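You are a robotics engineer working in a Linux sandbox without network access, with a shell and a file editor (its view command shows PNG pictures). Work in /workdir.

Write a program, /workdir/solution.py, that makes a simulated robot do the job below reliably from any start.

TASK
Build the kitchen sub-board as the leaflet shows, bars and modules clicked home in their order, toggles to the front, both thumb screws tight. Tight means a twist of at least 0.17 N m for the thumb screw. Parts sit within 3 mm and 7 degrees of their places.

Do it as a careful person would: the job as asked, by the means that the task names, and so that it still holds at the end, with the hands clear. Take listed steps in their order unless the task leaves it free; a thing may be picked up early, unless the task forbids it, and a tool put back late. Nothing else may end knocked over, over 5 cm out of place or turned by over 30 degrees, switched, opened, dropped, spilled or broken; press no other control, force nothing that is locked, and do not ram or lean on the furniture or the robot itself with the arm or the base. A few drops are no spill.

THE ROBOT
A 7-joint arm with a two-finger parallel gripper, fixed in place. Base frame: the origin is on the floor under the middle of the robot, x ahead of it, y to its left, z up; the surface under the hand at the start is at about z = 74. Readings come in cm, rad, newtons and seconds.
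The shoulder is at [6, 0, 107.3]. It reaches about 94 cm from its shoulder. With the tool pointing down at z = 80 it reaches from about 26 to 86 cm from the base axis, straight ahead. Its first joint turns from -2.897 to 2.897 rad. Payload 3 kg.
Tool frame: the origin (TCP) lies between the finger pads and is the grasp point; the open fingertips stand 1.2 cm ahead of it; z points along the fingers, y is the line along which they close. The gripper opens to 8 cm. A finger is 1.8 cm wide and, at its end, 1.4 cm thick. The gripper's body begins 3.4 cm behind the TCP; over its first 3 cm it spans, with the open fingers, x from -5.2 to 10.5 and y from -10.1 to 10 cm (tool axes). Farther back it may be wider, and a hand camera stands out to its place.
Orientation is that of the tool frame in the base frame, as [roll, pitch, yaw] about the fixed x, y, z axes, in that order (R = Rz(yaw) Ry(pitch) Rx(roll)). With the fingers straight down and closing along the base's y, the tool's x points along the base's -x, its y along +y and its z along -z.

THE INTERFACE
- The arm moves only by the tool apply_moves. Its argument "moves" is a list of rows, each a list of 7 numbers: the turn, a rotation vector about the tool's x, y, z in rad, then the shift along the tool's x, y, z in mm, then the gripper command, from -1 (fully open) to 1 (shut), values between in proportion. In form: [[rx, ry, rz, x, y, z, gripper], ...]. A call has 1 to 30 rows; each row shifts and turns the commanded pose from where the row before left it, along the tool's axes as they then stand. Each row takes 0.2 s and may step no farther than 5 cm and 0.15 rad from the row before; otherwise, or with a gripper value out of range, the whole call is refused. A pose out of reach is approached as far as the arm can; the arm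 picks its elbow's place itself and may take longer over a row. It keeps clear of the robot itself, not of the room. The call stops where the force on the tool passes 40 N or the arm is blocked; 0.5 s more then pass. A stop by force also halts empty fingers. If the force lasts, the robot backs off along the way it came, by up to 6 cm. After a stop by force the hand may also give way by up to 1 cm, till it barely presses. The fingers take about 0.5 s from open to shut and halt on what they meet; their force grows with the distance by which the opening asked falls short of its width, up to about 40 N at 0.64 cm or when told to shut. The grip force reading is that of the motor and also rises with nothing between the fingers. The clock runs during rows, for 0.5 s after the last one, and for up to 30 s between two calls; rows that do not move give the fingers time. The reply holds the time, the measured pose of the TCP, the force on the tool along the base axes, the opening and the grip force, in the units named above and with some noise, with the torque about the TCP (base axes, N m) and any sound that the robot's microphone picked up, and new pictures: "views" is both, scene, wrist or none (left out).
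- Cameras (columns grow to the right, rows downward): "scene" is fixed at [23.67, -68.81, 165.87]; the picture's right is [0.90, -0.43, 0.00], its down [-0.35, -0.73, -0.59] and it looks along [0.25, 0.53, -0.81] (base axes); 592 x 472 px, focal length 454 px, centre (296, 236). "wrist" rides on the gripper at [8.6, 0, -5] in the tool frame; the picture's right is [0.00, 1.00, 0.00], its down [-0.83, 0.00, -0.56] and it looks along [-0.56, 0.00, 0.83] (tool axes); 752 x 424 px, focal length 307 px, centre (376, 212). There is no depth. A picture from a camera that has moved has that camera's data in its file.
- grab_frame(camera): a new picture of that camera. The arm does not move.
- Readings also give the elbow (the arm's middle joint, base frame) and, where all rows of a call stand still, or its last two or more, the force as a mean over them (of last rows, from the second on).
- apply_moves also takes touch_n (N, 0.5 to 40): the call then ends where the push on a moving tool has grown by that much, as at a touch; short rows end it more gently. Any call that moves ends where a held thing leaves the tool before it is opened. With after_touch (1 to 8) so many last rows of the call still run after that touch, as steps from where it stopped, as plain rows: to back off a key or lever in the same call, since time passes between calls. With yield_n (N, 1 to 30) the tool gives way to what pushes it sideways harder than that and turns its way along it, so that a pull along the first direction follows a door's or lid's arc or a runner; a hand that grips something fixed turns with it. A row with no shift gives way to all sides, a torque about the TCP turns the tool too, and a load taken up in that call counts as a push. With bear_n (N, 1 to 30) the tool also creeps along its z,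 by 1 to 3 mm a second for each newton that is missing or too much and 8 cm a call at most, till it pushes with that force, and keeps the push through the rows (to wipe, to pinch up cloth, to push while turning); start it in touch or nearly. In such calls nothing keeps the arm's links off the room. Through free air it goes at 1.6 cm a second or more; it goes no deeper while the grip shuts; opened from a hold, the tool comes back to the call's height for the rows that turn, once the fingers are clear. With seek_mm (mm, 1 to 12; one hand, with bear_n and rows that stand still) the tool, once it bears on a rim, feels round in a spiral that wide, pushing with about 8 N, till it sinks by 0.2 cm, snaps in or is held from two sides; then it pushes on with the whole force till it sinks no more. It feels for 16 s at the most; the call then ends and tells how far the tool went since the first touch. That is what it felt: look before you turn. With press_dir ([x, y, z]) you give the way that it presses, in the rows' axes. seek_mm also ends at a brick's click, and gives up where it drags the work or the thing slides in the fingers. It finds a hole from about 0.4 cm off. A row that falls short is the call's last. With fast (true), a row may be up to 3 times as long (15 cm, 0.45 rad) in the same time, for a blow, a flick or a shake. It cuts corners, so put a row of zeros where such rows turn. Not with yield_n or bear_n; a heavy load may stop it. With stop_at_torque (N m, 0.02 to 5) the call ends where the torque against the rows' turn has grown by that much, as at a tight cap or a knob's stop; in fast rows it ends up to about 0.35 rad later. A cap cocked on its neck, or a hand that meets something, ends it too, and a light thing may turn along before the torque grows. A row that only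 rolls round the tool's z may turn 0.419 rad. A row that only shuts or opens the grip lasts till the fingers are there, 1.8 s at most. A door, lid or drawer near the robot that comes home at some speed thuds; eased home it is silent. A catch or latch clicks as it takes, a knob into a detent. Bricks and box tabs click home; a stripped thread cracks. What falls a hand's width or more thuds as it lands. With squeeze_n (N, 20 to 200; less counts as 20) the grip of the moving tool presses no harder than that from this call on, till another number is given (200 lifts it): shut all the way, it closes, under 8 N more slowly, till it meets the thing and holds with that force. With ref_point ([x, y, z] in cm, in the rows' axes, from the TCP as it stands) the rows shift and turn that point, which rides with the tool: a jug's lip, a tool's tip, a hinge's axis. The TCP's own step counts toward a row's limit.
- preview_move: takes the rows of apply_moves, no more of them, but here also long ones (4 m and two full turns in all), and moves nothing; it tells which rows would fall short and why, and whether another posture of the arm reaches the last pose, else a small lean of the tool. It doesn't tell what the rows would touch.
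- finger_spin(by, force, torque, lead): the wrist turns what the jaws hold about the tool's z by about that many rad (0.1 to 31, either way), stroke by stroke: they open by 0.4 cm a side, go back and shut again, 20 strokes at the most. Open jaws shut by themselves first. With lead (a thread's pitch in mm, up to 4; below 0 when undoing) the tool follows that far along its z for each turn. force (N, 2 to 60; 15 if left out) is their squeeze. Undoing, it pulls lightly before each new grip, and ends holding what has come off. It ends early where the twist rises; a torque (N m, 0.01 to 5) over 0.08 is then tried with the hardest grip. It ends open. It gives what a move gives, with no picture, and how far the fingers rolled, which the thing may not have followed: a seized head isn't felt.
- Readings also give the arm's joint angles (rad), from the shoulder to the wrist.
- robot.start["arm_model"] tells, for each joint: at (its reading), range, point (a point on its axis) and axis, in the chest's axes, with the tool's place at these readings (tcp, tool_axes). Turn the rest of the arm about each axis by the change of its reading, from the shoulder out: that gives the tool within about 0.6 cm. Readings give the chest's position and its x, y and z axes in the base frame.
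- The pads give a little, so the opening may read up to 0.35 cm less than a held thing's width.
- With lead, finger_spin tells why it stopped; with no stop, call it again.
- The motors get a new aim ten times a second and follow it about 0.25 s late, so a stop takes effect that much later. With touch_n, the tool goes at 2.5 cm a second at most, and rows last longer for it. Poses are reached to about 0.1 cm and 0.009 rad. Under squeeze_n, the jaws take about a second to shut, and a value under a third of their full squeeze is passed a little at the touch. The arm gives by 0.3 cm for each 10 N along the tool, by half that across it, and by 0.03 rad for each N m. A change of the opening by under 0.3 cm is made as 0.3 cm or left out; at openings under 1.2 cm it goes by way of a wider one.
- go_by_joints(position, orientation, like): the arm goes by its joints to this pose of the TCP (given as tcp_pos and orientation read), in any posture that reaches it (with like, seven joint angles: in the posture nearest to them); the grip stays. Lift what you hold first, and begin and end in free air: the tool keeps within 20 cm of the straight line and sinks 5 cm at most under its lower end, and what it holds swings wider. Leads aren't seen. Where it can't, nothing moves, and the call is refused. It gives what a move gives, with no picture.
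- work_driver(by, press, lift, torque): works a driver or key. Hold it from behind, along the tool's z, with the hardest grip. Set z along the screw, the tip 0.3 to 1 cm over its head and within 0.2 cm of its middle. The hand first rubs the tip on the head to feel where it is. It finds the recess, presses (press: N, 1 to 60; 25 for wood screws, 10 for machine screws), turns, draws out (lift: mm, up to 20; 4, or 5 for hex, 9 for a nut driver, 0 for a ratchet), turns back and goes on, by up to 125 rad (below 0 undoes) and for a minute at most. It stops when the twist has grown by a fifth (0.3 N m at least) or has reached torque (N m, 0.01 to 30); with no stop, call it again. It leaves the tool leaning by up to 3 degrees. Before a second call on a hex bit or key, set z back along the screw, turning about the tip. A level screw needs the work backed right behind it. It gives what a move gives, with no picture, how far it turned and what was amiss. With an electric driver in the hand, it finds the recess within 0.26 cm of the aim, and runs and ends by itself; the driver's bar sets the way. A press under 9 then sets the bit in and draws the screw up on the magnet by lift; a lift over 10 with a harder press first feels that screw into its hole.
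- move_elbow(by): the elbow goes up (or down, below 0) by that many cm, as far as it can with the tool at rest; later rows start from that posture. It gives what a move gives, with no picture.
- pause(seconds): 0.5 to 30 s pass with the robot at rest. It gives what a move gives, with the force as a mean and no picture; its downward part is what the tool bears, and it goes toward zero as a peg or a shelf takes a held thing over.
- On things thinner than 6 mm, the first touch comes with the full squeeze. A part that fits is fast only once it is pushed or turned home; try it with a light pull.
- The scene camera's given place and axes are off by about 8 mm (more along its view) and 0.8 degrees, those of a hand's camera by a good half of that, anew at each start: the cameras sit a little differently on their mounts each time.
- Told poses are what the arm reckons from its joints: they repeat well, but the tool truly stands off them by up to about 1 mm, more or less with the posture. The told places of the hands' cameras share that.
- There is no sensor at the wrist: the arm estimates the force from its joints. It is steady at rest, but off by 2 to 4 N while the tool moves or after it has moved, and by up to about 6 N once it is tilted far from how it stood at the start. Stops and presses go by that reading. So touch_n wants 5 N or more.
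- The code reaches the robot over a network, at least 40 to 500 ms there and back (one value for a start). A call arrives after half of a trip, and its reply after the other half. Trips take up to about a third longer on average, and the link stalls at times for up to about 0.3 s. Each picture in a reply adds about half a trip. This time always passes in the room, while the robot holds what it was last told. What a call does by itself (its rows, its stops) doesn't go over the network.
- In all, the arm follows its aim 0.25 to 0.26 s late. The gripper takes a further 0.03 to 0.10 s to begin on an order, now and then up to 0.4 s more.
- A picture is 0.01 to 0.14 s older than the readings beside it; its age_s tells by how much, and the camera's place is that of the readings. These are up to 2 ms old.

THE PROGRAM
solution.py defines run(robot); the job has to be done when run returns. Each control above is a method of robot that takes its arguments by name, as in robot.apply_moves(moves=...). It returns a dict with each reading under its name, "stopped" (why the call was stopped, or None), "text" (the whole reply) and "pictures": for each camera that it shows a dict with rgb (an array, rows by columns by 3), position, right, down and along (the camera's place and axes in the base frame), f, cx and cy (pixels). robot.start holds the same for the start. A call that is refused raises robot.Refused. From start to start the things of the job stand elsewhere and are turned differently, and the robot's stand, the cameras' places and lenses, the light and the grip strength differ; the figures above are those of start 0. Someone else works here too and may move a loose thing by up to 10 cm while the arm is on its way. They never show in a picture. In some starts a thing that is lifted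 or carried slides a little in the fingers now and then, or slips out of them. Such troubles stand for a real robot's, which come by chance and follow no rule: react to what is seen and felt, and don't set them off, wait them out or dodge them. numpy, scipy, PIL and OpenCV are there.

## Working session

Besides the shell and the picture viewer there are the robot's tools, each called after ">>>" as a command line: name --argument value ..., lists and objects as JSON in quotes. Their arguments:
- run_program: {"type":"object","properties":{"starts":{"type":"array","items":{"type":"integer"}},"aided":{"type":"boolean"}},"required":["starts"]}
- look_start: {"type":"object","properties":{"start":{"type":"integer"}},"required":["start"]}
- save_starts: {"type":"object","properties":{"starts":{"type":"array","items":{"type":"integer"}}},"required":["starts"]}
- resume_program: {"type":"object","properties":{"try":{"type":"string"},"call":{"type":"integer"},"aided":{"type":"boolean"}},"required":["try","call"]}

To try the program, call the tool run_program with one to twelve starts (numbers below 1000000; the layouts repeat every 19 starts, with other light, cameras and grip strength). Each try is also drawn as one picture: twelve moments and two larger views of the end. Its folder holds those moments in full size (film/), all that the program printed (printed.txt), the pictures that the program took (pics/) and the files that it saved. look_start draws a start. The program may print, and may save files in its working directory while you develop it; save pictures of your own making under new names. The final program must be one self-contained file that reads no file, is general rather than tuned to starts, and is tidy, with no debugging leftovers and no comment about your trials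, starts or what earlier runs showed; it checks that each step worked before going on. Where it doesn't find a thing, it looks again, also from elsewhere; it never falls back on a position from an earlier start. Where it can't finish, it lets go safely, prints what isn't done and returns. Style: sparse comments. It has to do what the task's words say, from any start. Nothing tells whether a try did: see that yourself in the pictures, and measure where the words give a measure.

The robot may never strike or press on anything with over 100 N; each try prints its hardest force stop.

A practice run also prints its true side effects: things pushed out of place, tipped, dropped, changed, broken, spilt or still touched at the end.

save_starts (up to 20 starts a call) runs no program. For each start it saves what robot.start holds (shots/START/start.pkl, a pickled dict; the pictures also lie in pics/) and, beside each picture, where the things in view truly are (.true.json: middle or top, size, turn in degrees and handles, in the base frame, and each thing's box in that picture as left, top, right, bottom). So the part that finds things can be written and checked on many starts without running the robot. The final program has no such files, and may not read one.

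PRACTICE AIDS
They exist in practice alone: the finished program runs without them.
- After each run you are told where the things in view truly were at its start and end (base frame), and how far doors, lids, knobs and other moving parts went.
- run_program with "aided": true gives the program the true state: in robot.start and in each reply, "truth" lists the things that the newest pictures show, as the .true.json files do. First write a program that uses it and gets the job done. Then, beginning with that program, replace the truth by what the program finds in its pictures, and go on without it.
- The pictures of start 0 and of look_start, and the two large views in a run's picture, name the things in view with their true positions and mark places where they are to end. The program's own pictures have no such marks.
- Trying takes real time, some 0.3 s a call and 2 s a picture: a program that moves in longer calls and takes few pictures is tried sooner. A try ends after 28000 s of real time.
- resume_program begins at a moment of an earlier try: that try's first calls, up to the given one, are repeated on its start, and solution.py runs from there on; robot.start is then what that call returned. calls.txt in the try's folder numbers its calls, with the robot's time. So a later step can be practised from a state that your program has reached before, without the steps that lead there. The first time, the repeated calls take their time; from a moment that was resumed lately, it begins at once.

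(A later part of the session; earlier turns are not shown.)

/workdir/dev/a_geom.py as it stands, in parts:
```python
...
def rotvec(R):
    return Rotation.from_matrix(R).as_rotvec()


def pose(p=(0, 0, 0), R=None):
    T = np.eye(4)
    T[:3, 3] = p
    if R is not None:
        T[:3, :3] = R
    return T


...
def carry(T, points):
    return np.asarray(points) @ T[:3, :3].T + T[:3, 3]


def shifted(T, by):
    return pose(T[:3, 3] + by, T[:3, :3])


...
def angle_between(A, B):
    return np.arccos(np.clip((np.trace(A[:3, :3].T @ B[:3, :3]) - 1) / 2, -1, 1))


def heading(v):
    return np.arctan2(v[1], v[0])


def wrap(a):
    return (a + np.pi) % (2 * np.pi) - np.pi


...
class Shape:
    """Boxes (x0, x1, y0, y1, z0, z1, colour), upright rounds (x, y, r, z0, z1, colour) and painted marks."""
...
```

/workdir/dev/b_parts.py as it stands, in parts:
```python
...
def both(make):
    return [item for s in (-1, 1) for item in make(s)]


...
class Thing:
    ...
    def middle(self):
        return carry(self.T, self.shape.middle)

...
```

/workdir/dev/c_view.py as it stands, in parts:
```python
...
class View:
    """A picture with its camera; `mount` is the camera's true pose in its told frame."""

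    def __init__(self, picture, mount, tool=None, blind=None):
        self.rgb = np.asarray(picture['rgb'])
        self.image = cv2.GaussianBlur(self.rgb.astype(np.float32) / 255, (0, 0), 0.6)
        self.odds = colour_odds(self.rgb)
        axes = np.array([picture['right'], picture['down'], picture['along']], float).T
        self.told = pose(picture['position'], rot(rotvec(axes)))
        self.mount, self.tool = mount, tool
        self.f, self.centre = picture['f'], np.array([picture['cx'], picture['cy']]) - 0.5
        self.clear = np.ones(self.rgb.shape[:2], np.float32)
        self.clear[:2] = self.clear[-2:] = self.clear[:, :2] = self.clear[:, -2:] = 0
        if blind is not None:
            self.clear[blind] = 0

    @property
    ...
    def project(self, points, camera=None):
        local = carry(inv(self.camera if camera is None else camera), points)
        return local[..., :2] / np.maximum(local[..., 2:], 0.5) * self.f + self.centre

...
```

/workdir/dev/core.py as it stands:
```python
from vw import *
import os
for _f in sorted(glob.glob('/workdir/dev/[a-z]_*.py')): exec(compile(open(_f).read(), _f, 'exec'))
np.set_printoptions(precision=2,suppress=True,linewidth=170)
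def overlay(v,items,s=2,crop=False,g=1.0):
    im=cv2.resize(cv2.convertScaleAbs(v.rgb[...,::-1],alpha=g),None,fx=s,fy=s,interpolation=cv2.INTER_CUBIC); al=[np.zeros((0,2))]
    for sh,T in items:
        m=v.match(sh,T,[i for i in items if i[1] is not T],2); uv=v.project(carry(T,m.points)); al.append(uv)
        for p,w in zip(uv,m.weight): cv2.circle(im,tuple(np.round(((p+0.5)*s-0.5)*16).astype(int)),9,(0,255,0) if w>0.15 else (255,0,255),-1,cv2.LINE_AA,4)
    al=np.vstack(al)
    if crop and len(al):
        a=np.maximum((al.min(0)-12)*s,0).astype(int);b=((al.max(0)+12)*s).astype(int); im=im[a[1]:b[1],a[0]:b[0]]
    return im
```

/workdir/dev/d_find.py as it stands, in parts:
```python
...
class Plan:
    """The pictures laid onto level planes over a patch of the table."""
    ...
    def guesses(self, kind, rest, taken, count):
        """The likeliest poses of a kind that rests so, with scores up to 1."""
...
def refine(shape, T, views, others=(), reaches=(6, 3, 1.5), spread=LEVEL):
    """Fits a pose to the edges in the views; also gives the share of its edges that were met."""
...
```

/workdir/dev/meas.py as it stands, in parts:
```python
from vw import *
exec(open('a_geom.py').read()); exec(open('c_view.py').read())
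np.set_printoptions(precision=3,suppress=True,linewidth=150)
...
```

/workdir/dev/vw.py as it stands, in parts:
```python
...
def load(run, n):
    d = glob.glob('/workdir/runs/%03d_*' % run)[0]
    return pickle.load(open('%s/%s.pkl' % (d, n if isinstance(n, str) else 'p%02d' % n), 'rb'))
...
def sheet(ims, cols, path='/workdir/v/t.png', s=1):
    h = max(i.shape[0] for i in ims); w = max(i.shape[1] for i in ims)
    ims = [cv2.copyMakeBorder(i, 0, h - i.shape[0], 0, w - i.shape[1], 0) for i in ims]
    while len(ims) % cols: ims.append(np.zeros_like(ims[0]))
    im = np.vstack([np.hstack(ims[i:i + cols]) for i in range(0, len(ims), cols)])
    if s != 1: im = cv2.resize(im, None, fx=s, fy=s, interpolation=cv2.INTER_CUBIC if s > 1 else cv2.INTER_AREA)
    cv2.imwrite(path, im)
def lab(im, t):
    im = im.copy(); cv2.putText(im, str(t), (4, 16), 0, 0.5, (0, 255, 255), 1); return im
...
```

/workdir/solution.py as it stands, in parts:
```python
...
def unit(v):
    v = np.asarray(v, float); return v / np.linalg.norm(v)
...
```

>>> run_program --starts '[0]'

```text
start 0: the program ran to its end; ended at 48 s after 48 calls; force stops 0; side effects: none; picture: runs/004_start0/film.png
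truly, at the start (base frame, cm): cable grommet middle [42.9, -13.9, 75.2], turned 99.0 degrees; cable grommet middle [36.4, -13.1, 75.2], turned 98.0 degrees; cable grommet middle [41.1, -49.1, 75.2], turned -131.0 degrees; cable grommet middle [33.3, -20.1, 75.2], turned 97.0 degrees; board cover middle [57.9, -42.5, 75.9], turned -99.0 degrees; ten amp breaker middle [61.0, 9.0, 77.7], turned -98.0 degrees; twenty amp breaker middle [59.0, 15.4, 77.7], turned -95.0 degrees; sixteen amp breaker middle [59.8, 20.0, 77.7], turned -93.0 degrees; thirty-two amp breaker middle [69.6, 20.0, 77.7], turned -111.0 degrees; blank module middle [56.2, 29.4, 74.9], turned 93.0 degrees; sixteen amp breaker middle [62.6, 37.8, 77.7], turned -59.0 degrees; twenty amp breaker middle [48.5, 10.2, 77.7], turned -79.0 degrees; main switch module middle [44.7, 15.4, 77.7], turned -87.0 degrees; safety switch module middle [46.1, 22.8, 77.7], turned -89.0 degrees; surge arrester carrier middle [36.9, -2.0, 74.9], turned 95.0 degrees; surge cartridge middle [75.2, 8.2, 74.9], turned -48.0 degrees
truly, at the end (base frame, cm): cable grommet middle [42.9, -13.9, 75.2], turned 99.0 degrees; cable grommet middle [36.4, -13.1, 75.2], turned 98.0 degrees; cable grommet middle [41.1, -49.1, 75.2], turned -131.0 degrees; cable grommet middle [33.3, -20.1, 75.2], turned 97.0 degrees; board cover middle [57.9, -42.5, 75.9], turned -99.0 degrees; ten amp breaker middle [61.0, 9.0, 77.7], turned -98.0 degrees; twenty amp breaker middle [59.0, 15.4, 77.7], turned -95.0 degrees; sixteen amp breaker middle [59.8, 20.0, 77.7], turned -93.0 degrees; thirty-two amp breaker middle [69.6, 20.0, 77.7], turned -111.0 degrees; blank module middle [56.2, 29.4, 74.9], turned 93.0 degrees; twenty amp breaker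 middle [48.5, 10.2, 77.7], turned -79.0 degrees; main switch module middle [44.7, 15.4, 77.7], turned -87.0 degrees; safety switch module middle [46.1, 22.8, 77.7], turned -89.0 degrees; surge arrester carrier middle [36.9, -2.0, 74.9], turned 95.0 degrees; surge cartridge middle [75.2, 8.2, 74.9], turned -48.0 degrees; neutral bar middle [39.0, -39.6, 74.7], turned 64.0 degrees
123, 0.0, -2.859] [0.4, 1.0, 0.5] 20.9 None
z+10 [53.0, -9.22, 91.01] [-3.124, 0.0, -2.859] [0.0, 0.1, -0.3] 21.6 None
z-20 still [53.02, -9.19, 92.96] [-3.122, 0.002, -2.859] [-1.1, 0.0, 0.6] 23.4 None
z-20 still [53.04, -9.22, 94.99] [-3.122, 0.002, -2.859] [0.2, -0.2, 0.0] 25.2 None
z+20 slow [53.04, -9.2, 92.98] [-3.122, 0.002, -2.859] [-0.2, -1.4, 0.0] 26.7 None
z+20 slow [53.01, -9.23, 90.99] [-3.124, 0.0, -2.859] [-0.2, -0.7, 0.5] 28.3 None
go [45. 10. 95.] err [-0.06  0.04  0.01] [-0.001 -0.001  0.004] F [-0.4, -0.6, -0.5] None t 30.0
go [53. -9. 90.] err [ 0.07 -0.14 -0.02] [ 0.003  0.003 -0.001] F [0.1, 0.0, 1.0] None t 31.8
go [53. -9. 90.] err [-0.09  0.05 -0.06] [-0.001 -0.003 -0.001] F [0.3, 0.3, 0.7] None t 32.7
go [53. -9. 90.] err [0.07 0.02 0.12] [ 0.002  0.005 -0.001] F [0.0, 0.8, 0.4] None t 33.4
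go [45. 10. 95.] err [-0.08  0.02 -0.13] [-0.009 -0.005  0.002] F [0.5, -0.5, -0.5] None t 35.3
go [53. -9. 90.] err [-0.05  0.   -0.14] [0.008 0.003 0.004] F [-0.4, -1.0, 0.2] None t 37.2
go [53. -9. 90.] err [ 0.07  0.04 -0.01] [-0.003 -0.001 -0.003] F [-0.5, -0.2, 0.3] None t 38.0
go [53. -9. 90.] err [-0.06 -0.07  0.01] [-0.003 -0.003 -0.003] F [-0.4, -0.5, 0.6] None t 38.8
go [45. 10. 95.] err [-0.11  0.01  0.09] [-0.001  0.005  0.004] F [0.3, -0.8, -0.1] None t 40.5
go [53. -9. 90.] err [ 0.03 -0.04 -0.13] [ 0.005 -0.004 -0.003] F [0.5, -0.2, -0.7] None t 42.4
go [53. -9. 90.] err [0.04 0.03 0.03] [0.001 0.002 0.002] F [-0.2, -0.2, -0.7] None t 43.2
go [53. -9. 90.] err [0.04 0.03 0.02] [0.001 0.002 0.004] F [-0.2, -0.1, -0.6] None t 43.9
go [ 53.  -9. 100.] err [-0.11  0.04 -0.04] [ 0.002 -0.    -0.007] F [1.1, -0.5, -0.7] None t 45.1
[ 44.25  -8.96 105.01] 0.027
go [ 95. -60. 110.] err [-19.48  24.    -4.58] [-0.006 -0.002  0.005] F [-0.3, 0.2, -0.3] None t 47.9
time_s: 47.9
tcp_pos: [75.52, -36.0, 105.42]
orientation: [-3.136, 0.002, -3.137]
wrist_force: [-0.3, 0.2, -0.3]
moment: [-0.05, -0.08, 0.06]
grip_width: 8.0
finger_force: 0.1
joint angles: [-0.379, 1.042, -0.325, 0.508, 0.274, 1.609, -0.541]
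elbow: [34.01, -14.0, 116.5]
out of reach, approached as far as the arm can: row 9 (row 9: the arm is stretched; short by 4.5 cm and 0.0 rad)
joints allow a turn about the tool's z of: [2.618, -3.142]
chest position: [0.01, 0.0, 107.31]
chest axes: [[1.0, -0.0001, 0.0], [0.0001, 1.0, 0.0], [0.0, 0.0, 1.0]]
would fall short: row 1, 2 (row 1: the arm is stretched; short by 9.9 cm and 0.0 rad; no clear posture reaches the last pose from here)
```

```bash
cd /workdir; cut -c1-330 runs/004*/printed.txt
```

```text
go [53. -9. 95.] err [ 0.02 -0.04  0.02] [0.    0.007 0.001] F [0.0, 0.1, 1.3] None t 1.6
pause [53.01, -9.03, 95.01] [-3.14, -0.003, -2.843] [0.5, 0.2, 0.6] 2.6 None
pause [53.01, -9.03, 95.01] [-3.14, -0.003, -2.843] [0.3, 0.0, 0.6] 3.7 None
pause [53.01, -9.03, 95.01] [-3.14, -0.003, -2.843] [0.5, 0.1, 0.6] 4.7 None
grab None None [ 44.75 -11.61 100.08] [-0.294  0.956 -0.002] [ 0.534  0.163 -0.83 ]
grab None None [ 44.75 -11.61 100.08] [-0.294  0.956 -0.002] [ 0.534  0.163 -0.83 ]
grab None None [ 44.75 -11.61 100.08] [-0.294  0.956 -0.002] [ 0.534  0.163 -0.83 ]
dict_keys(['stopped', 'text', 'taken', 'pictures'])
zero [53.01, -9.03, 95.01] [-3.14, -0.003, -2.843] [0.5, 0.1, 0.6] 5.8 None
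zero [53.01, -9.03, 95.01] [-3.14, -0.003, -2.843] [0.4, 0.1, 0.6] 6.5 None
zero [53.01, -9.03, 95.01] [-3.14, -0.003, -2.843] [0.6, 0.2, 0.5] 7.3 None
zero [53.01, -9.03, 95.01] [-3.14, -0.003, -2.843] [0.6, 0.1, 0.6] 8.0 None
y+0.3mm [53.01, -9.03, 95.01] [-3.14, -0.003, -2.843] [0.5, 0.1, 0.6] 8.8 None
y+0.3mm [53.01, -9.03, 95.01] [-3.14, -0.003, -2.843] [0.4, 0.1, 0.7] 9.5 None
y+0.3mm [52.93, -8.91, 95.01] [-3.14, -0.003, -2.843] [0.2, -0.3, 0.6] 10.3 None
y+0.3mm [52.93, -8.91, 95.01] [-3.14, -0.003, -2.843] [0.2, -0.3, 0.8] 11.0 None
y+0.3mm [52.93, -8.91, 95.01] [-3.14, -0.003, -2.843] [0.1, -0.4, 0.6] 11.8 None
y-1mm [52.99, -9.04, 94.99] [-3.14, -0.003, -2.843] [-0.1, -0.1, 1.3] 12.6 None
y-1mm [53.02, -9.08, 95.02] [-3.14, -0.003, -2.843] [0.0, -0.2, 0.4] 13.3 None
y-1mm [52.96, -9.19, 94.99] [-3.14, -0.003, -2.843] [0.1, 0.5, 0.6] 14.1 None
rz.005 [52.96, -9.19, 95.0] [-3.14, -0.003, -2.843] [0.1, 0.4, 0.6] 14.8 None
rz.005 [52.96, -9.19, 95.0] [-3.14, -0.003, -2.852] [-0.1, 0.5, 0.3] 15.6 None
rz.005 [52.96, -9.18, 95.0] [-3.14, -0.003, -2.852] [0.0, 0.4, 0.3] 16.3 None
rx.005 [52.98, -9.19, 95.0] [-3.134, 0.001, -2.859] [-0.5, 0.1, 0.4] 17.1 None
rx.005 [52.98, -9.19, 94.99] [-3.134, 0.0, -2.859] [-0.4, -0.1, 0.7] 17.9 None
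rx.005 [52.97, -9.17, 94.99] [-3.122, 0.002, -2.859] [-0.5, -0.1, 1.0] 18.6 None
z+10 [53.0, -9.18, 94.0] [-3.122, 0.002, -2.859] [-0.2, 0.3, -0.2] 19.4 None
z+10 [52.97, -9.17, 93.02] [-3.124, 0.002, -2.859] [0.0, -0.8, 0.7] 20.1 None
z+10 [53.03, -9.19, 91.99] [-3.123, 0.0, -2.859] [0.4, 1.0, 0.5] 20.9 None
z+10 [53.0, -9.22, 91.01] [-3.124, 0.0, -2.859] [0.0, 0.1, -0.3] 21.6 None
z-20 still [53.02, -9.19, 92.96] [-3.122, 0.002, -2.859] [-1.1, 0.0, 0.6] 23.4 None
z-20 still [53.04, -9.22, 94.99] [-3.122, 0.002, -2.859] [0.2, -0.2, 0.0] 25.2 None
z+20 slow [53.04, -9.2, 92.98] [-3.122, 0.002, -2.859] [-0.2, -1.4, 0.0] 26.7 None
z+20 slow [53.01, -9.23, 90.99] [-3.124, 0.0, -2.859] [-0.2, -0.7, 0.5] 28.3 None
go [45. 10. 95.] err [-0.06  0.04  0.01] [-0.001 -0.001  0.004] F [-0.4, -0.6, -0.5] None t 30.0
go [53. -9. 90.] err [ 0.07 -0.14 -0.02] [ 0.003  0.003 -0.001] F [0.1, 0.0, 1.0] None t 31.8
go [53. -9. 90.] err [-0.09  0.05 -0.06] [-0.001 -0.003 -0.001] F [0.3, 0.3, 0.7] None t 32.7
go [53. -9. 90.] err [0.07 0.02 0.12] [ 0.002  0.005 -0.001] F [0.0, 0.8, 0.4] None t 33.4
go [45. 10. 95.] err [-0.08  0.02 -0.13] [-0.009 -0.005  0.002] F [0.5, -0.5, -0.5] None t 35.3
go [53. -9. 90.] err [-0.05  0.   -0.14] [0.008 0.003 0.004] F [-0.4, -1.0, 0.2] None t 37.2
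go [53. -9. 90.] err [ 0.07  0.04 -0.01] [-0.003 -0.001 -0.003] F [-0.5, -0.2, 0.3] None t 38.0
go [53. -9. 90.] err [-0.06 -0.07  0.01] [-0.003 -0.003 -0.003] F [-0.4, -0.5, 0.6] None t 38.8
go [45. 10. 95.] err [-0.11  0.01  0.09] [-0.001  0.005  0.004] F [0.3, -0.8, -0.1] None t 40.5
go [53. -9. 90.] err [ 0.03 -0.04 -0.13] [ 0.005 -0.004 -0.003] F [0.5, -0.2, -0.7] None t 42.4
go [53. -9. 90.] err [0.04 0.03 0.03] [0.001 0.002 0.002] F [-0.2, -0.2, -0.7] None t 43.2
go [53. -9. 90.] err [0.04 0.03 0.02] [0.001 0.002 0.004] F [-0.2, -0.1, -0.6] None t 43.9
go [ 53.  -9. 100.] err [-0.11  0.04 -0.04] [ 0.002 -0.    -0.007] F [1.1, -0.5, -0.7] None t 45.1
[ 44.25  -8.96 105.01] 0.027
go [ 95. -60. 110.] err [-19.48  24.    -4.58] [-0.006 -0.002  0.005] F [-0.3, 0.2, -0.3] None t 47.9
time_s: 47.9
tcp_pos: [75.52, -36.0, 105.42]
orientation: [-3.136, 0.002, -3.137]
wrist_force: [-0.3, 0.2, -0.3]
moment: [-0.05, -0.08, 0.06]
grip_width: 8.0
finger_force: 0.1
joint angles: [-0.379, 1.042, -0.325, 0.508, 0.274, 1.609, -0.541]
elbow: [34.01, -14.0, 116.5]
out of reach, approached as far as the arm can: row 9 (row 9: the arm is stretched; short by 4.5 cm and 0.0 rad)
joints allow a turn about the tool's z of: [2.618, -3.142]
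chest position: [0.01, 0.0, 107.31]
chest axes: [[1.0, -0.0001, 0.0], [0.0001, 1.0, 0.0], [0.0, 0.0, 1.0]]
would fall short: row 1, 2 (row 1: the arm is stretched; short by 9.9 cm and 0.0 rad; no clear posture reaches the last pose from here)
```

```bash
cd /workdir
cd dev; cat > e_arm.py <<'EOF'


# ---------------------------------------------------------------- room for the hand

class Blocks:
    """Oriented boxes, each with the thing it belongs to."""

    def __init__(self, bodies, owners=None):
        parts = [(carry(T, (s.lo + s.hi)[:s.solids] / 2), np.tile(T[:3, :3], (s.solids, 1, 1)),
                  (s.hi - s.lo)[:s.solids] / 2) for s, T in bodies]
        self.centre, self.axes, self.half = (np.concatenate(k) for k in zip(*parts))
        self.owners = [o for (s, _), o in zip(bodies, owners or bodies) for _ in range(s.solids)]

    def placed(self, poses):
        poses = np.asarray(poses).reshape(-1, 4, 4)
        axes = poses[:, None, :3, :3] @ self.axes
        centre = self.centre @ poses[:, :3, :3].transpose(0, 2, 1) + poses[:, None, :3, 3]
        return centre, axes, (np.abs(axes) @ self.half[..., None])[..., 0]

    def heights(self, poses):
        centre, _, extent = self.placed(poses)
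        return (centre - extent)[..., 2] - TABLE

    def gaps(self, poses, other, horizon=2.0):
        """For each pose of these boxes, the gap to each of the other boxes (at most `horizon`)."""
        centre, axes, extent = self.placed(poses)
        other_extent = other.placed(np.eye(4))[2][0]
        out = np.full((len(centre), len(other.centre)), horizon)
        near = np.flatnonzero(((other.centre + other_extent > (centre - extent).min((0, 1)) - horizon)
                               & (other.centre - other_extent < (centre + extent).max((0, 1)) + horizon)).all(1))
        close = np.ones(centre.shape[:2] + near.shape, bool)
        for a in range(3):
            close &= (np.abs(centre[..., a, None] - other.centre[near, a])
                      < extent[..., a, None] + other_extent[near, a] + horizon)
        k, i, j = np.nonzero(close)
        j = near[j]
        R = axes[k, i].transpose(0, 2, 1) @ other.axes[j]
        t = np.einsum('nab,na->nb', axes[k, i], other.centre[j] - centre[k, i])
        a, b, spread = self.half[i], other.half[j], np.abs(R)
        gap = np.maximum((np.abs(t) - a - np.einsum('nab,nb->na', spread, b)).max(1, initial=-99),
                         (np.abs(np.einsum('nab,na->nb', R, t)) - b - np.einsum('nab,na->nb', spread, a)).max(1, initial=-99))
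        for m, n in itertools.product(range(3), repeat=2):
            m1, m2, n1, n2 = (m + 1) % 3, (m + 2) % 3, (n + 1) % 3, (n + 2) % 3
            length = np.hypot(R[:, m1, n], R[:, m2, n])
            apart = (np.abs(t[:, m2] * R[:, m1, n] - t[:, m1] * R[:, m2, n]) - a[:, m1] * spread[:, m2, n]
                     - a[:, m2] * spread[:, m1, n] - b[:, n1] * spread[:, m, n2] - b[:, n2] * spread[:, m, n1])
            gap = np.maximum(gap, np.where(length > 0.05, apart / np.maximum(length, 0.05), -99))
        np.minimum.at(out, (k, j), gap)
        return out

    def distances(self, points):
        local = np.einsum('jab,nja->njb', self.axes, points[:, None] - self.centre)
        return np.linalg.norm(np.maximum(np.abs(local) - self.half, 0), axis=2)


def finger_shape(opening, closed=None):
    """The fingers at that opening, or all the room they sweep as they shut to `closed`."""
    outer, inner = opening / 2, (opening if closed is None else closed) / 2
    return Shape(both(lambda s: [(-0.9, 0.9, inner * s, (outer + 1.42) * s, -0.75, 1.2, OTHER),
                                 (-1.0, 1.0, inner * s, (outer + 2.0) * s, -1.8, -0.75, OTHER),
                                 (-1.05, 1.05, inner * s, (outer + 2.65) * s, -3.5, -1.8, OTHER)]))


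CAMERA = pose((8.6, 0, -5), np.array([[0, -0.8272, -0.5619], [1, 0, 0], [0, -0.5619, 0.8272]]))
PALM = [(Shape([(-2.3, 2.3, -10.2, 10.1, -5.2, -3.4, OTHER), (-3.2, 3.2, -10.4, 10.2, -13, -5.2, OTHER),
                (-5.2, 0, -1.7, 1.7, -8.3, -4.3, OTHER), (2.5, 8, -0.7, 0.7, -10.2, -6.3, OTHER),
                (-4.6, 4.6, -9, 9, -16, -11, OTHER), (-5.2, 5.2, -5.2, 5.2, -28, -16, OTHER)]), np.eye(4)),
        (Shape([(-1.6, 1.6, -1.4, 1.4, -1.4, 1.4, OTHER)]), pose((8.75, 0, -6.3), CAMERA[:3, :3]))]


def hand_blocks(opening, closed=None):
    return Blocks([(finger_shape(opening, closed), np.eye(4))] + PALM)


# ---------------------------------------------------------------- the arm

class Kinematics:
    def __init__(self, start):
        model = start['arm_model']
        chest = pose(start['chest position'], np.array(start['chest axes'], float).T)
        self.zero, self.limits = np.array(model['at']), np.array(model['range'])
        self.points = carry(chest, model['point'])
        self.axes = np.array([unit(chest[:3, :3] @ axis) for axis in model['axis']])
        self.tool = chest @ pose(model['tcp'], rot(rotvec(np.array(model['tool_axes']).T)))
        self.shoulder = self.points[0]

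    def forward(self, q):
        """Tool poses, and a point and the axis of each joint, for rows of joint angles."""
        R, p = np.tile(np.eye(3), (len(q), 1, 1)), np.zeros((len(q), 3))
        points, axes = [], []
        for angle, point, axis in zip((q - self.zero).T, self.points, self.axes):
            points.append(R @ point + p), axes.append(R @ axis)
            R = R @ rot(angle[:, None] * axis)
            p = points[-1] - R @ point
        T = np.tile(np.eye(4), (len(q), 1, 1))
        T[:, :3, :3], T[:, :3, 3] = R, p
        return T @ self.tool, np.stack(points, 1), np.stack(axes, 1)

    def solve(self, goals, seeds, rounds=40):
        """Joint angles for the goals, and how easily each is reached (below 0: not at all)."""
        goals, q = np.asarray(goals), np.array(seeds, float)
        freedom = np.array([1, 1, 0.3, 1, 1, 1, 1])
        for k in range(rounds + 1):
            T, points, axes = self.forward(q)
            error = np.c_[(goals - T)[:, :3, 3] / 40, rotvec(goals[:, :3, :3] @ T[:, :3, :3].transpose(0, 2, 1))]
            size = np.linalg.norm(error, axis=1)
            if k == rounds or size.max() < 2e-4:
                break
            J = np.concatenate([np.cross(axes, T[:, None, :3, 3] - points) / 40, axes], 2) * freedom[:, None]
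            square = J.transpose(0, 2, 1) @ J + (2e-4 + 0.05 * size ** 2)[:, None, None] * np.eye(6)
            step = freedom * (J @ np.linalg.solve(square, error[..., None]))[..., 0]
            q += step / np.maximum(1, np.abs(step).max(1) / 0.4)[:, None]
            q = np.clip(q, self.limits[:, 0], self.limits[:, 1])
            q[:, 3] = np.maximum(q[:, 3], 0.5)
        ease = np.minimum(q - self.limits[:, 0], self.limits[:, 1] - q)
        ease[:, 3] = np.minimum(ease[:, 3], q[:, 3] - 0.5)
        return q, np.where(size < 2e-3, ease.min(1), -1.0)

    def postures(self, goals):
        """The same, from the arm's usual elbow-up posture."""
        goals = np.asarray(goals).reshape(-1, 4, 4)
        wrist = goals[:, :3, 3] - 21 * goals[:, :3, 2] - self.shoulder
        azimuth = np.arctan2(wrist[:, 1], wrist[:, 0])
        axis = np.cross(goals[:, :3, 2], -Z)
        lean = np.arccos(np.clip(-goals[:, 2, 2], -1, 1))
        level = rot(axis / (np.linalg.norm(axis, axis=1)[:, None] + 1e-9) * lean[:, None]) @ goals[:, :3, :3]
        seeds = np.tile([0, 0.3, 0, 1.9, 0, 0.95, 0], (len(goals), 1))
        centre = self.limits[6].mean()
        seeds[:, 0] = azimuth
        seeds[:, 6] = centre + wrap(azimuth - np.arctan2(-level[:, 1, 0], -level[:, 0, 0]) - centre)
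        return self.solve(goals, seeds)

    def limbs(self, q):
        """Centres of balls of about 7 cm radius along the forearm."""
        points = self.forward(q)[1]
        return np.stack([points[:, 3] + (points[:, 4] - points[:, 3]) * k for k in (0, 0.4, 0.7, 1)], 1)


def between(A, B, share):
    return pose(A[:3, 3] + share * (B - A)[:3, 3], A[:3, :3] @ rot(share * rotvec(A[:3, :3].T @ B[:3, :3])))


def line(A, B, step=4.5, turn=0.14):
    n = max(1, int(np.ceil(max(np.linalg.norm((B - A)[:3, 3]) / step, angle_between(A, B) / turn))))
    return [between(A, B, (k + 1) / n) for k in range(n)]


class Arm:
    """The robot's controls in terms of poses. `aim` is the commanded pose, `T` the measured one."""

    def __init__(self, robot):
        self.robot = robot
        self.model = Kinematics(robot.start)
        self.mount = np.eye(4)
        self.asked = 8.0
        self.clicks = 0
        self.read(robot.start)
        self.aim = self.T

    def read(self, reply):
        self.reply = reply
        self.T = pose(reply['tcp_pos'], Rotation.from_euler('xyz', reply['orientation']).as_matrix())
        self.q, self.force = np.array(reply['joint angles']), np.array(reply['wrist_force'])
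        self.width, self.stopped = reply['grip_width'], reply['stopped']
        self.clicks += 'click' in str(reply.get('sound', ''))

    def send(self, poses, **options):
        rows, last = [], self.aim
        for T in poses:
            step = inv(last) @ T
            rows.append([float(v) for v in (*rotvec(step[:3, :3]), *(10 * step[:3, 3]), 1 - self.asked / 4)])
            last = T
        self.read(self.robot.apply_moves(moves=rows, **options))
        short = self.stopped or 'out of reach' in self.reply['text'] or 'bear_n' in options
        self.aim = self.T if short else last
        return not self.stopped

    def follow(self, poses, step=4.5, turn=0.14, **options):
        """Moves through the poses; False if something stopped it."""
        rows = []
        for T in poses:
            rows += line(rows[-1] if rows else self.aim, T, step, turn)
        for k in range(0, len(rows), 30):
            if not self.send(rows[k:k + 30], **options):
                return False
            if self.aim is self.T and k + 30 < len(rows):
                return False
        return True

    def wait(self, seconds=0.5):
        self.read(self.robot.pause(seconds=seconds))

    def jaws(self, opening, **options):
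        self.asked = float(np.clip(opening, 0, 8))
        self.send([self.aim] * 2, **options)

    def look(self):
        self.wait()
        view = View(self.robot.grab_frame(camera='wrist')['pictures']['wrist'], self.mount, self.T)
        view.opening = self.width
        view.hide_fingers(0.15 if np.abs(self.mount[:3, 3]).max() > 0 else 0.7)
        return view


def aim_camera(target, distance, azimuth, elevation, raised=0.12):
    """The tool pose whose camera looks at the target, which then shows a little above the picture's middle."""
    along = np.array([np.cos(azimuth) * np.cos(elevation), np.sin(azimuth) * np.cos(elevation), -np.sin(elevation)])
    right = np.array([-np.sin(azimuth), np.cos(azimuth), 0])
    axes = np.array([right, np.cross(along, right), along]).T
    return pose(target + distance * (raised * axes[:, 1] - along), axes) @ inv(CAMERA)
EOF
python3 - <<'EOF'
s=open('c_view.py').read()
s=s.replace("def __init__(self, picture, mount, tool=None, blind=None):","def __init__(self, picture, mount, tool=None):")
s=s.replace('''        self.clear = np.ones(self.rgb.shape[:2], np.float32)
        self.clear[:2] = self.clear[-2:] = self.clear[:, :2] = self.clear[:, -2:] = 0
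        if blind is not None:
            self.clear[blind] = 0
''','''        self.clear = self.whole = np.pad(np.ones(np.array(self.rgb.shape[:2]) - 4, np.float32), 2)
        self.opening = None

    def hide_fingers(self, margin):
        self.clear, fingers = self.whole.copy(), finger_shape(self.opening)
        for lo, hi in zip(fingers.lo - margin, fingers.hi + margin):
            uv = self.project(lo + CORNERS * (hi - lo), CAMERA @ self.mount)
            cv2.fillConvexPoly(self.clear, cv2.convexHull(np.round(uv).astype(np.int32)), 0)
''')
open('c_view.py','w').write(s)
EOF
cat > p4.py <<'EOF'
import pickle
SURVEY = [(0, 3, 90, 75), (20, 0, 90, 75), (38, 0, 90, 75), (27, 0, 160, 60), (0, 5, 160, 55), (-24, 5, 160, 55), (-44, 5, 160, 62),
          (-42, 2, 90, 75), (-22, 2, 90, 75), (-38, 5, 30, 80), (-24, 5, 20, 58), (0, 5, 20, 55), (27, 0, 20, 62), (22, -5, -70, 65), (-26, -5, -70, 65)]
def run(robot):
    arm = Arm(robot); K = arm.model
    v = View(robot.start['pictures']['scene'], np.eye(4))
    pl = Plan([v], pose((35, 10, 74)), (70, 85), 0.4)
    case = pl.guesses(CASE, np.eye(4), np.zeros(pl.size[::-1], bool), 1)[0][1]
    case = refine(CASE.shape, case, [v], reaches=(5, 3, 2))[0]
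    arm.follow([shifted(arm.T, Z * max(0, 107 - arm.T[2, 3]))])
    data = []; truth = {}
    def travel(T):
        q, ease = K.postures(T)
        n = int(np.abs(q[0] - arm.q).max() / 0.12) + 1
        path = K.forward(arm.q + (q[0] - arm.q) * np.linspace(0, 1, n + 1)[1:-1, None])[0] if n > 1 else []
        ok = arm.follow(list(path) + [T])
        print(ok, np.round(arm.T[:3, 3] - T[:3, 3], 2), np.round(q[0], 2), np.round(arm.q, 2))
    def snap():
        arm.wait()
        r = robot.grab_frame(camera='wrist')
        for t in r.get('truth', []): truth[t['name'], tuple(t['centre'])] = t
        data.append((r['pictures']['wrist'], arm.T, arm.width))
    for x, y, az, el in SURVEY:
        el = np.radians(el)
        T = aim_camera(carry(case, (x, y, 0)), 38 / np.sin(el), heading(case[:, 0]) + np.radians(az), el)
        T[2, 3] = max(T[2, 3], 105.5)
        for k in range(12):
            if K.postures(T)[1][0] > 0.12: break
            out = T[:3, 3] - K.shoulder; out[2] = 0
            T = shifted(T, unit(out) * (2 if np.linalg.norm(out) < 50 else -2))
        else:
            print('skip', x, y, az); continue
        travel(T); snap()
    travel(aim_camera(carry(case, (0, -3, 0)), 38, heading(case[:, 0]) + np.radians(90), 1.1))
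    for x, y, az, el, d in [(0, -1, 90, 60, 22), (-3, -3, 170, 55, 24), (0, -3, 90, 85, 26), (3, -3, 10, 55, 24), (0, -2, 90, 42, 30)]:
        travel(aim_camera(carry(case, (x, y, 2)), d, heading(case[:, 0]) + np.radians(az), np.radians(el))); snap()
    pickle.dump(dict(data=data, truth=list(truth.values()), case=case, start={k: v for k, v in robot.start.items() if k != 'truth'}), open('survey.pkl', 'wb'))
EOF
cat [a-e]_*.py p4.py > ../solution.py
```

```text
(no output)
```

>>> run_program --starts '[8]' --aided true

```text
start 8: the program ran to its end; ended at 95 s after 62 calls; force stops 0; side effects: none; picture: runs/005_start8/film.png
truly, at the start (base frame, cm): cable grommet middle [61.8, 3.3, 75.2], turned -38.0 degrees; cable grommet middle [40.1, 8.5, 75.2], turned -132.0 degrees; cable grommet middle [34.1, 19.7, 75.2], turned -12.0 degrees; cable grommet middle [57.0, 2.4, 75.2], turned 59.0 degrees; board cover middle [76.3, 14.7, 75.9], turned 85.0 degrees; ten amp breaker middle [42.3, 55.8, 77.7], turned -17.0 degrees; twenty amp breaker middle [30.2, 58.9, 77.7], turned -46.0 degrees; sixteen amp breaker middle [31.4, 66.2, 77.7], turned -40.0 degrees; thirty-two amp breaker middle [22.1, 63.4, 77.7], turned -45.0 degrees; blank module middle [21.8, 71.9, 77.3], turned -74.0 degrees; sixteen amp breaker middle [15.6, 76.0, 77.7], turned -15.0 degrees; twenty amp breaker middle [20.8, 40.1, 77.7], turned -38.0 degrees; main switch module middle [21.3, 49.1, 75.8], turned -23.0 degrees; safety switch module middle [13.5, 56.2, 77.7], turned -29.0 degrees; surge arrester carrier middle [-2.3, 69.8, 74.9], turned -130.0 degrees; surge cartridge middle [23.6, 27.2, 74.9], turned 62.0 degrees
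truly, at the end (base frame, cm): cable grommet middle [61.8, 3.3, 75.2], turned -38.0 degrees; cable grommet middle [40.1, 8.5, 75.2], turned -132.0 degrees; cable grommet middle [34.1, 19.7, 75.2], turned -12.0 degrees; cable grommet middle [57.0, 2.4, 75.2], turned 59.0 degrees; board cover middle [76.3, 14.7, 75.9], turned 85.0 degrees; ten amp breaker middle [42.3, 55.8, 77.7], turned -17.0 degrees; twenty amp breaker middle [30.2, 58.9, 77.7], turned -46.0 degrees; sixteen amp breaker middle [31.4, 66.2, 77.7], turned -40.0 degrees; thirty-two amp breaker middle [22.1, 63.4, 77.7], turned -45.0 degrees; blank module middle [21.8, 71.9, 77.3], turned -74.0 degrees; sixteen amp breaker middle [15.6, 76.0, 77.7], turned -15.0 degrees; twenty amp breaker middle [20.8, 40.1, 77.7], turned -38.0 degrees; main switch module middle [21.3, 49.1, 75.8], turned -23.0 degrees; safety switch module middle [13.5, 56.2, 77.7], turned -29.0 degrees; surge arrester carrier middle [-2.3, 69.8, 74.9], turned -130.0 degrees; surge cartridge middle [23.6, 27.2, 74.9], turned 62.0 degrees
True [0.01 0.01 0.01] [ 0.75  0.18 -0.    1.82 -0.01  1.47 -0.02] [ 0.37  0.2   0.41  1.82 -0.08  1.48  0.04]
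True [ 0.02 -0.06  0.01] [ 0.42  0.21 -0.    1.8  -0.11  1.45 -0.32] [ 0.18  0.21  0.26  1.79 -0.16  1.46 -0.28]
True [ 0.11 -0.1   0.08] [ 0.18  0.48 -0.01  1.4  -0.18  1.54 -0.57] [ 0.05  0.49  0.15  1.39 -0.25  1.56 -0.53]
True [-0.03  0.01  0.06] [ 0.13  0.11 -0.    1.88 -0.08  1.13 -1.84] [-0.15  0.11  0.29  1.88 -0.12  1.13 -1.81]
True [ 0.01 -0.04  0.04] [ 0.5  -0.1   0.    2.11  0.02  1.14 -1.5 ] [ 0.04 -0.12  0.45  2.11  0.07  1.14 -1.54]
True [0.02 0.04 0.02] [ 0.97 -0.13  0.    2.14  0.01  1.13 -1.03] [ 0.25 -0.17  0.68  2.14  0.13  1.13 -1.11]
True [ 0.09  0.02 -0.01] [ 1.39  0.31 -0.    1.6  -0.06  1.32 -0.59] [ 0.69  0.43  0.85  1.59 -0.38  1.37 -0.39]
True [ 0.04 -0.02  0.07] [1.37 0.59 0.01 1.22 0.18 1.61 0.58] [ 0.96  0.67  0.63  1.22 -0.15  1.6   0.76]
True [0.   0.05 0.02] [1.11 0.26 0.   1.72 0.11 1.48 0.31] [ 0.59  0.31  0.59  1.71 -0.04  1.48  0.42]
True [ 0.04 -0.05  0.03] [1.18 0.38 0.02 1.62 0.44 1.22 1.31] [0.76 0.42 0.53 1.63 0.24 1.17 1.43]
True [ 0.11 -0.06 -0.02] [1.33 0.16 0.   1.8  0.04 1.17 1.77] [ 0.89  0.18  0.47  1.8  -0.05  1.17  1.83]
True [ 0.04 -0.05 -0.08] [ 1.   -0.12 -0.    2.12 -0.02  1.13  1.46] [ 0.69 -0.13  0.3   2.13  0.03  1.13  1.42]
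True [ 0.02 -0.   -0.06] [ 0.32 -0.06  0.    2.09  0.08  1.19  0.75] [ 0.37 -0.06 -0.04  2.09  0.08  1.18  0.75]
skip 22 -5 -70
True [ 0.02 -0.01  0.05] [ 1.27 -0.03 -0.    2.12 -0.03  0.88 -2.98] [ 0.86 -0.03  0.4   2.13 -0.02  0.88 -2.99]
True [-0.01 -0.05  0.01] [ 0.75 -0.29 -0.    2.45 -0.    1.11 -0.02] [ 0.45 -0.3   0.28  2.45  0.08  1.11 -0.1 ]
True [ 0.03 -0.04  0.01] [ 0.75  0.1  -0.    2.4  -0.    0.71 -0.02] [ 0.44  0.11  0.3   2.39 -0.05  0.72  0.02]
True [-0.02 -0.03  0.01] [ 0.75 -0.01  0.    2.51  0.02  0.64 -1.43] [ 0.39 -0.01  0.36  2.51  0.02  0.65 -1.44]
True [-0.03 -0.04  0.01] [ 0.75  0.4  -0.    1.84 -0.01  1.41 -0.01] [ 0.55  0.41  0.23  1.84 -0.09  1.41  0.05]
True [-0.   -0.09  0.07] [ 0.74 -0.01 -0.    2.51 -0.02  0.64  1.39] [ 0.61 -0.01  0.13  2.51 -0.02  0.64  1.39]
True [-0.   -0.02  0.07] [ 0.74 -0.43  0.    2.92  0.02  0.41 -0.04] [ 0.82 -0.44 -0.09  2.92 -0.07  0.42  0.02]
```

```bash
cd /workdir/dev; cat ../runs/005*/printed.txt; python3 -c "
from vw import *
d=pickle.load(open(glob.glob('../runs/005*/survey.pkl')[0],'rb'))
for t in d['truth']:
    if not any(k in t['name'] for k in ('breaker','grommet','module')): print(t)
sheet([lab(np.ascontiguousarray(p['rgb'][...,::-1]),i) for i,(p,_,_) in enumerate(d['data'])],4,s=0.62)
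"
```

```text
True [0.01 0.01 0.01] [ 0.75  0.18 -0.    1.82 -0.01  1.47 -0.02] [ 0.37  0.2   0.41  1.82 -0.08  1.48  0.04]
True [ 0.02 -0.06  0.01] [ 0.42  0.21 -0.    1.8  -0.11  1.45 -0.32] [ 0.18  0.21  0.26  1.79 -0.16  1.46 -0.28]
True [ 0.11 -0.1   0.08] [ 0.18  0.48 -0.01  1.4  -0.18  1.54 -0.57] [ 0.05  0.49  0.15  1.39 -0.25  1.56 -0.53]
True [-0.03  0.01  0.06] [ 0.13  0.11 -0.    1.88 -0.08  1.13 -1.84] [-0.15  0.11  0.29  1.88 -0.12  1.13 -1.81]
True [ 0.01 -0.04  0.04] [ 0.5  -0.1   0.    2.11  0.02  1.14 -1.5 ] [ 0.04 -0.12  0.45  2.11  0.07  1.14 -1.54]
True [0.02 0.04 0.02] [ 0.97 -0.13  0.    2.14  0.01  1.13 -1.03] [ 0.25 -0.17  0.68  2.14  0.13  1.13 -1.11]
True [ 0.09  0.02 -0.01] [ 1.39  0.31 -0.    1.6  -0.06  1.32 -0.59] [ 0.69  0.43  0.85  1.59 -0.38  1.37 -0.39]
True [ 0.04 -0.02  0.07] [1.37 0.59 0.01 1.22 0.18 1.61 0.58] [ 0.96  0.67  0.63  1.22 -0.15  1.6   0.76]
True [0.   0.05 0.02] [1.11 0.26 0.   1.72 0.11 1.48 0.31] [ 0.59  0.31  0.59  1.71 -0.04  1.48  0.42]
True [ 0.04 -0.05  0.03] [1.18 0.38 0.02 1.62 0.44 1.22 1.31] [0.76 0.42 0.53 1.63 0.24 1.17 1.43]
True [ 0.11 -0.06 -0.02] [1.33 0.16 0.   1.8  0.04 1.17 1.77] [ 0.89  0.18  0.47  1.8  -0.05  1.17  1.83]
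True [ 0.04 -0.05 -0.08] [ 1.   -0.12 -0.    2.12 -0.02  1.13  1.46] [ 0.69 -0.13  0.3   2.13  0.03  1.13  1.42]
True [ 0.02 -0.   -0.06] [ 0.32 -0.06  0.    2.09  0.08  1.19  0.75] [ 0.37 -0.06 -0.04  2.09  0.08  1.18  0.75]
skip 22 -5 -70
True [ 0.02 -0.01  0.05] [ 1.27 -0.03 -0.    2.12 -0.03  0.88 -2.98] [ 0.86 -0.03  0.4   2.13 -0.02  0.88 -2.99]
True [-0.01 -0.05  0.01] [ 0.75 -0.29 -0.    2.45 -0.    1.11 -0.02] [ 0.45 -0.3   0.28  2.45  0.08  1.11 -0.1 ]
True [ 0.03 -0.04  0.01] [ 0.75  0.1  -0.    2.4  -0.    0.71 -0.02] [ 0.44  0.11  0.3   2.39 -0.05  0.72  0.02]
True [-0.02 -0.03  0.01] [ 0.75 -0.01  0.    2.51  0.02  0.64 -1.43] [ 0.39 -0.01  0.36  2.51  0.02  0.65 -1.44]
True [-0.03 -0.04  0.01] [ 0.75  0.4  -0.    1.84 -0.01  1.41 -0.01] [ 0.55  0.41  0.23  1.84 -0.09  1.41  0.05]
True [-0.   -0.09  0.07] [ 0.74 -0.01 -0.    2.51 -0.02  0.64  1.39] [ 0.61 -0.01  0.13  2.51 -0.02  0.64  1.39]
True [-0.   -0.02  0.07] [ 0.74 -0.43  0.    2.92  0.02  0.41 -0.04] [ 0.82 -0.44 -0.09  2.92 -0.07  0.42  0.02]
{'name': 'board cover', 'centre': [76.3, 14.7, 75.9], 'size': [27.0, 16.6, 3.9], 'yaw': 85.0, 'tilt': 0, 'foot_top_z': [74.0, 77.9]}
{'name': 'surge arrester carrier', 'centre': [-2.3, 69.8, 74.9], 'size': [1.8, 8.2, 4.4], 'yaw': -130.0, 'tilt': 90, 'foot_top_z': [74.0, 75.8]}
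{'name': 'surge cartridge', 'centre': [23.6, 27.2, 74.9], 'size': [1.7, 4.5, 3.6], 'yaw': 62.0, 'tilt': 90, 'foot_top_z': [74.0, 75.7]}
```

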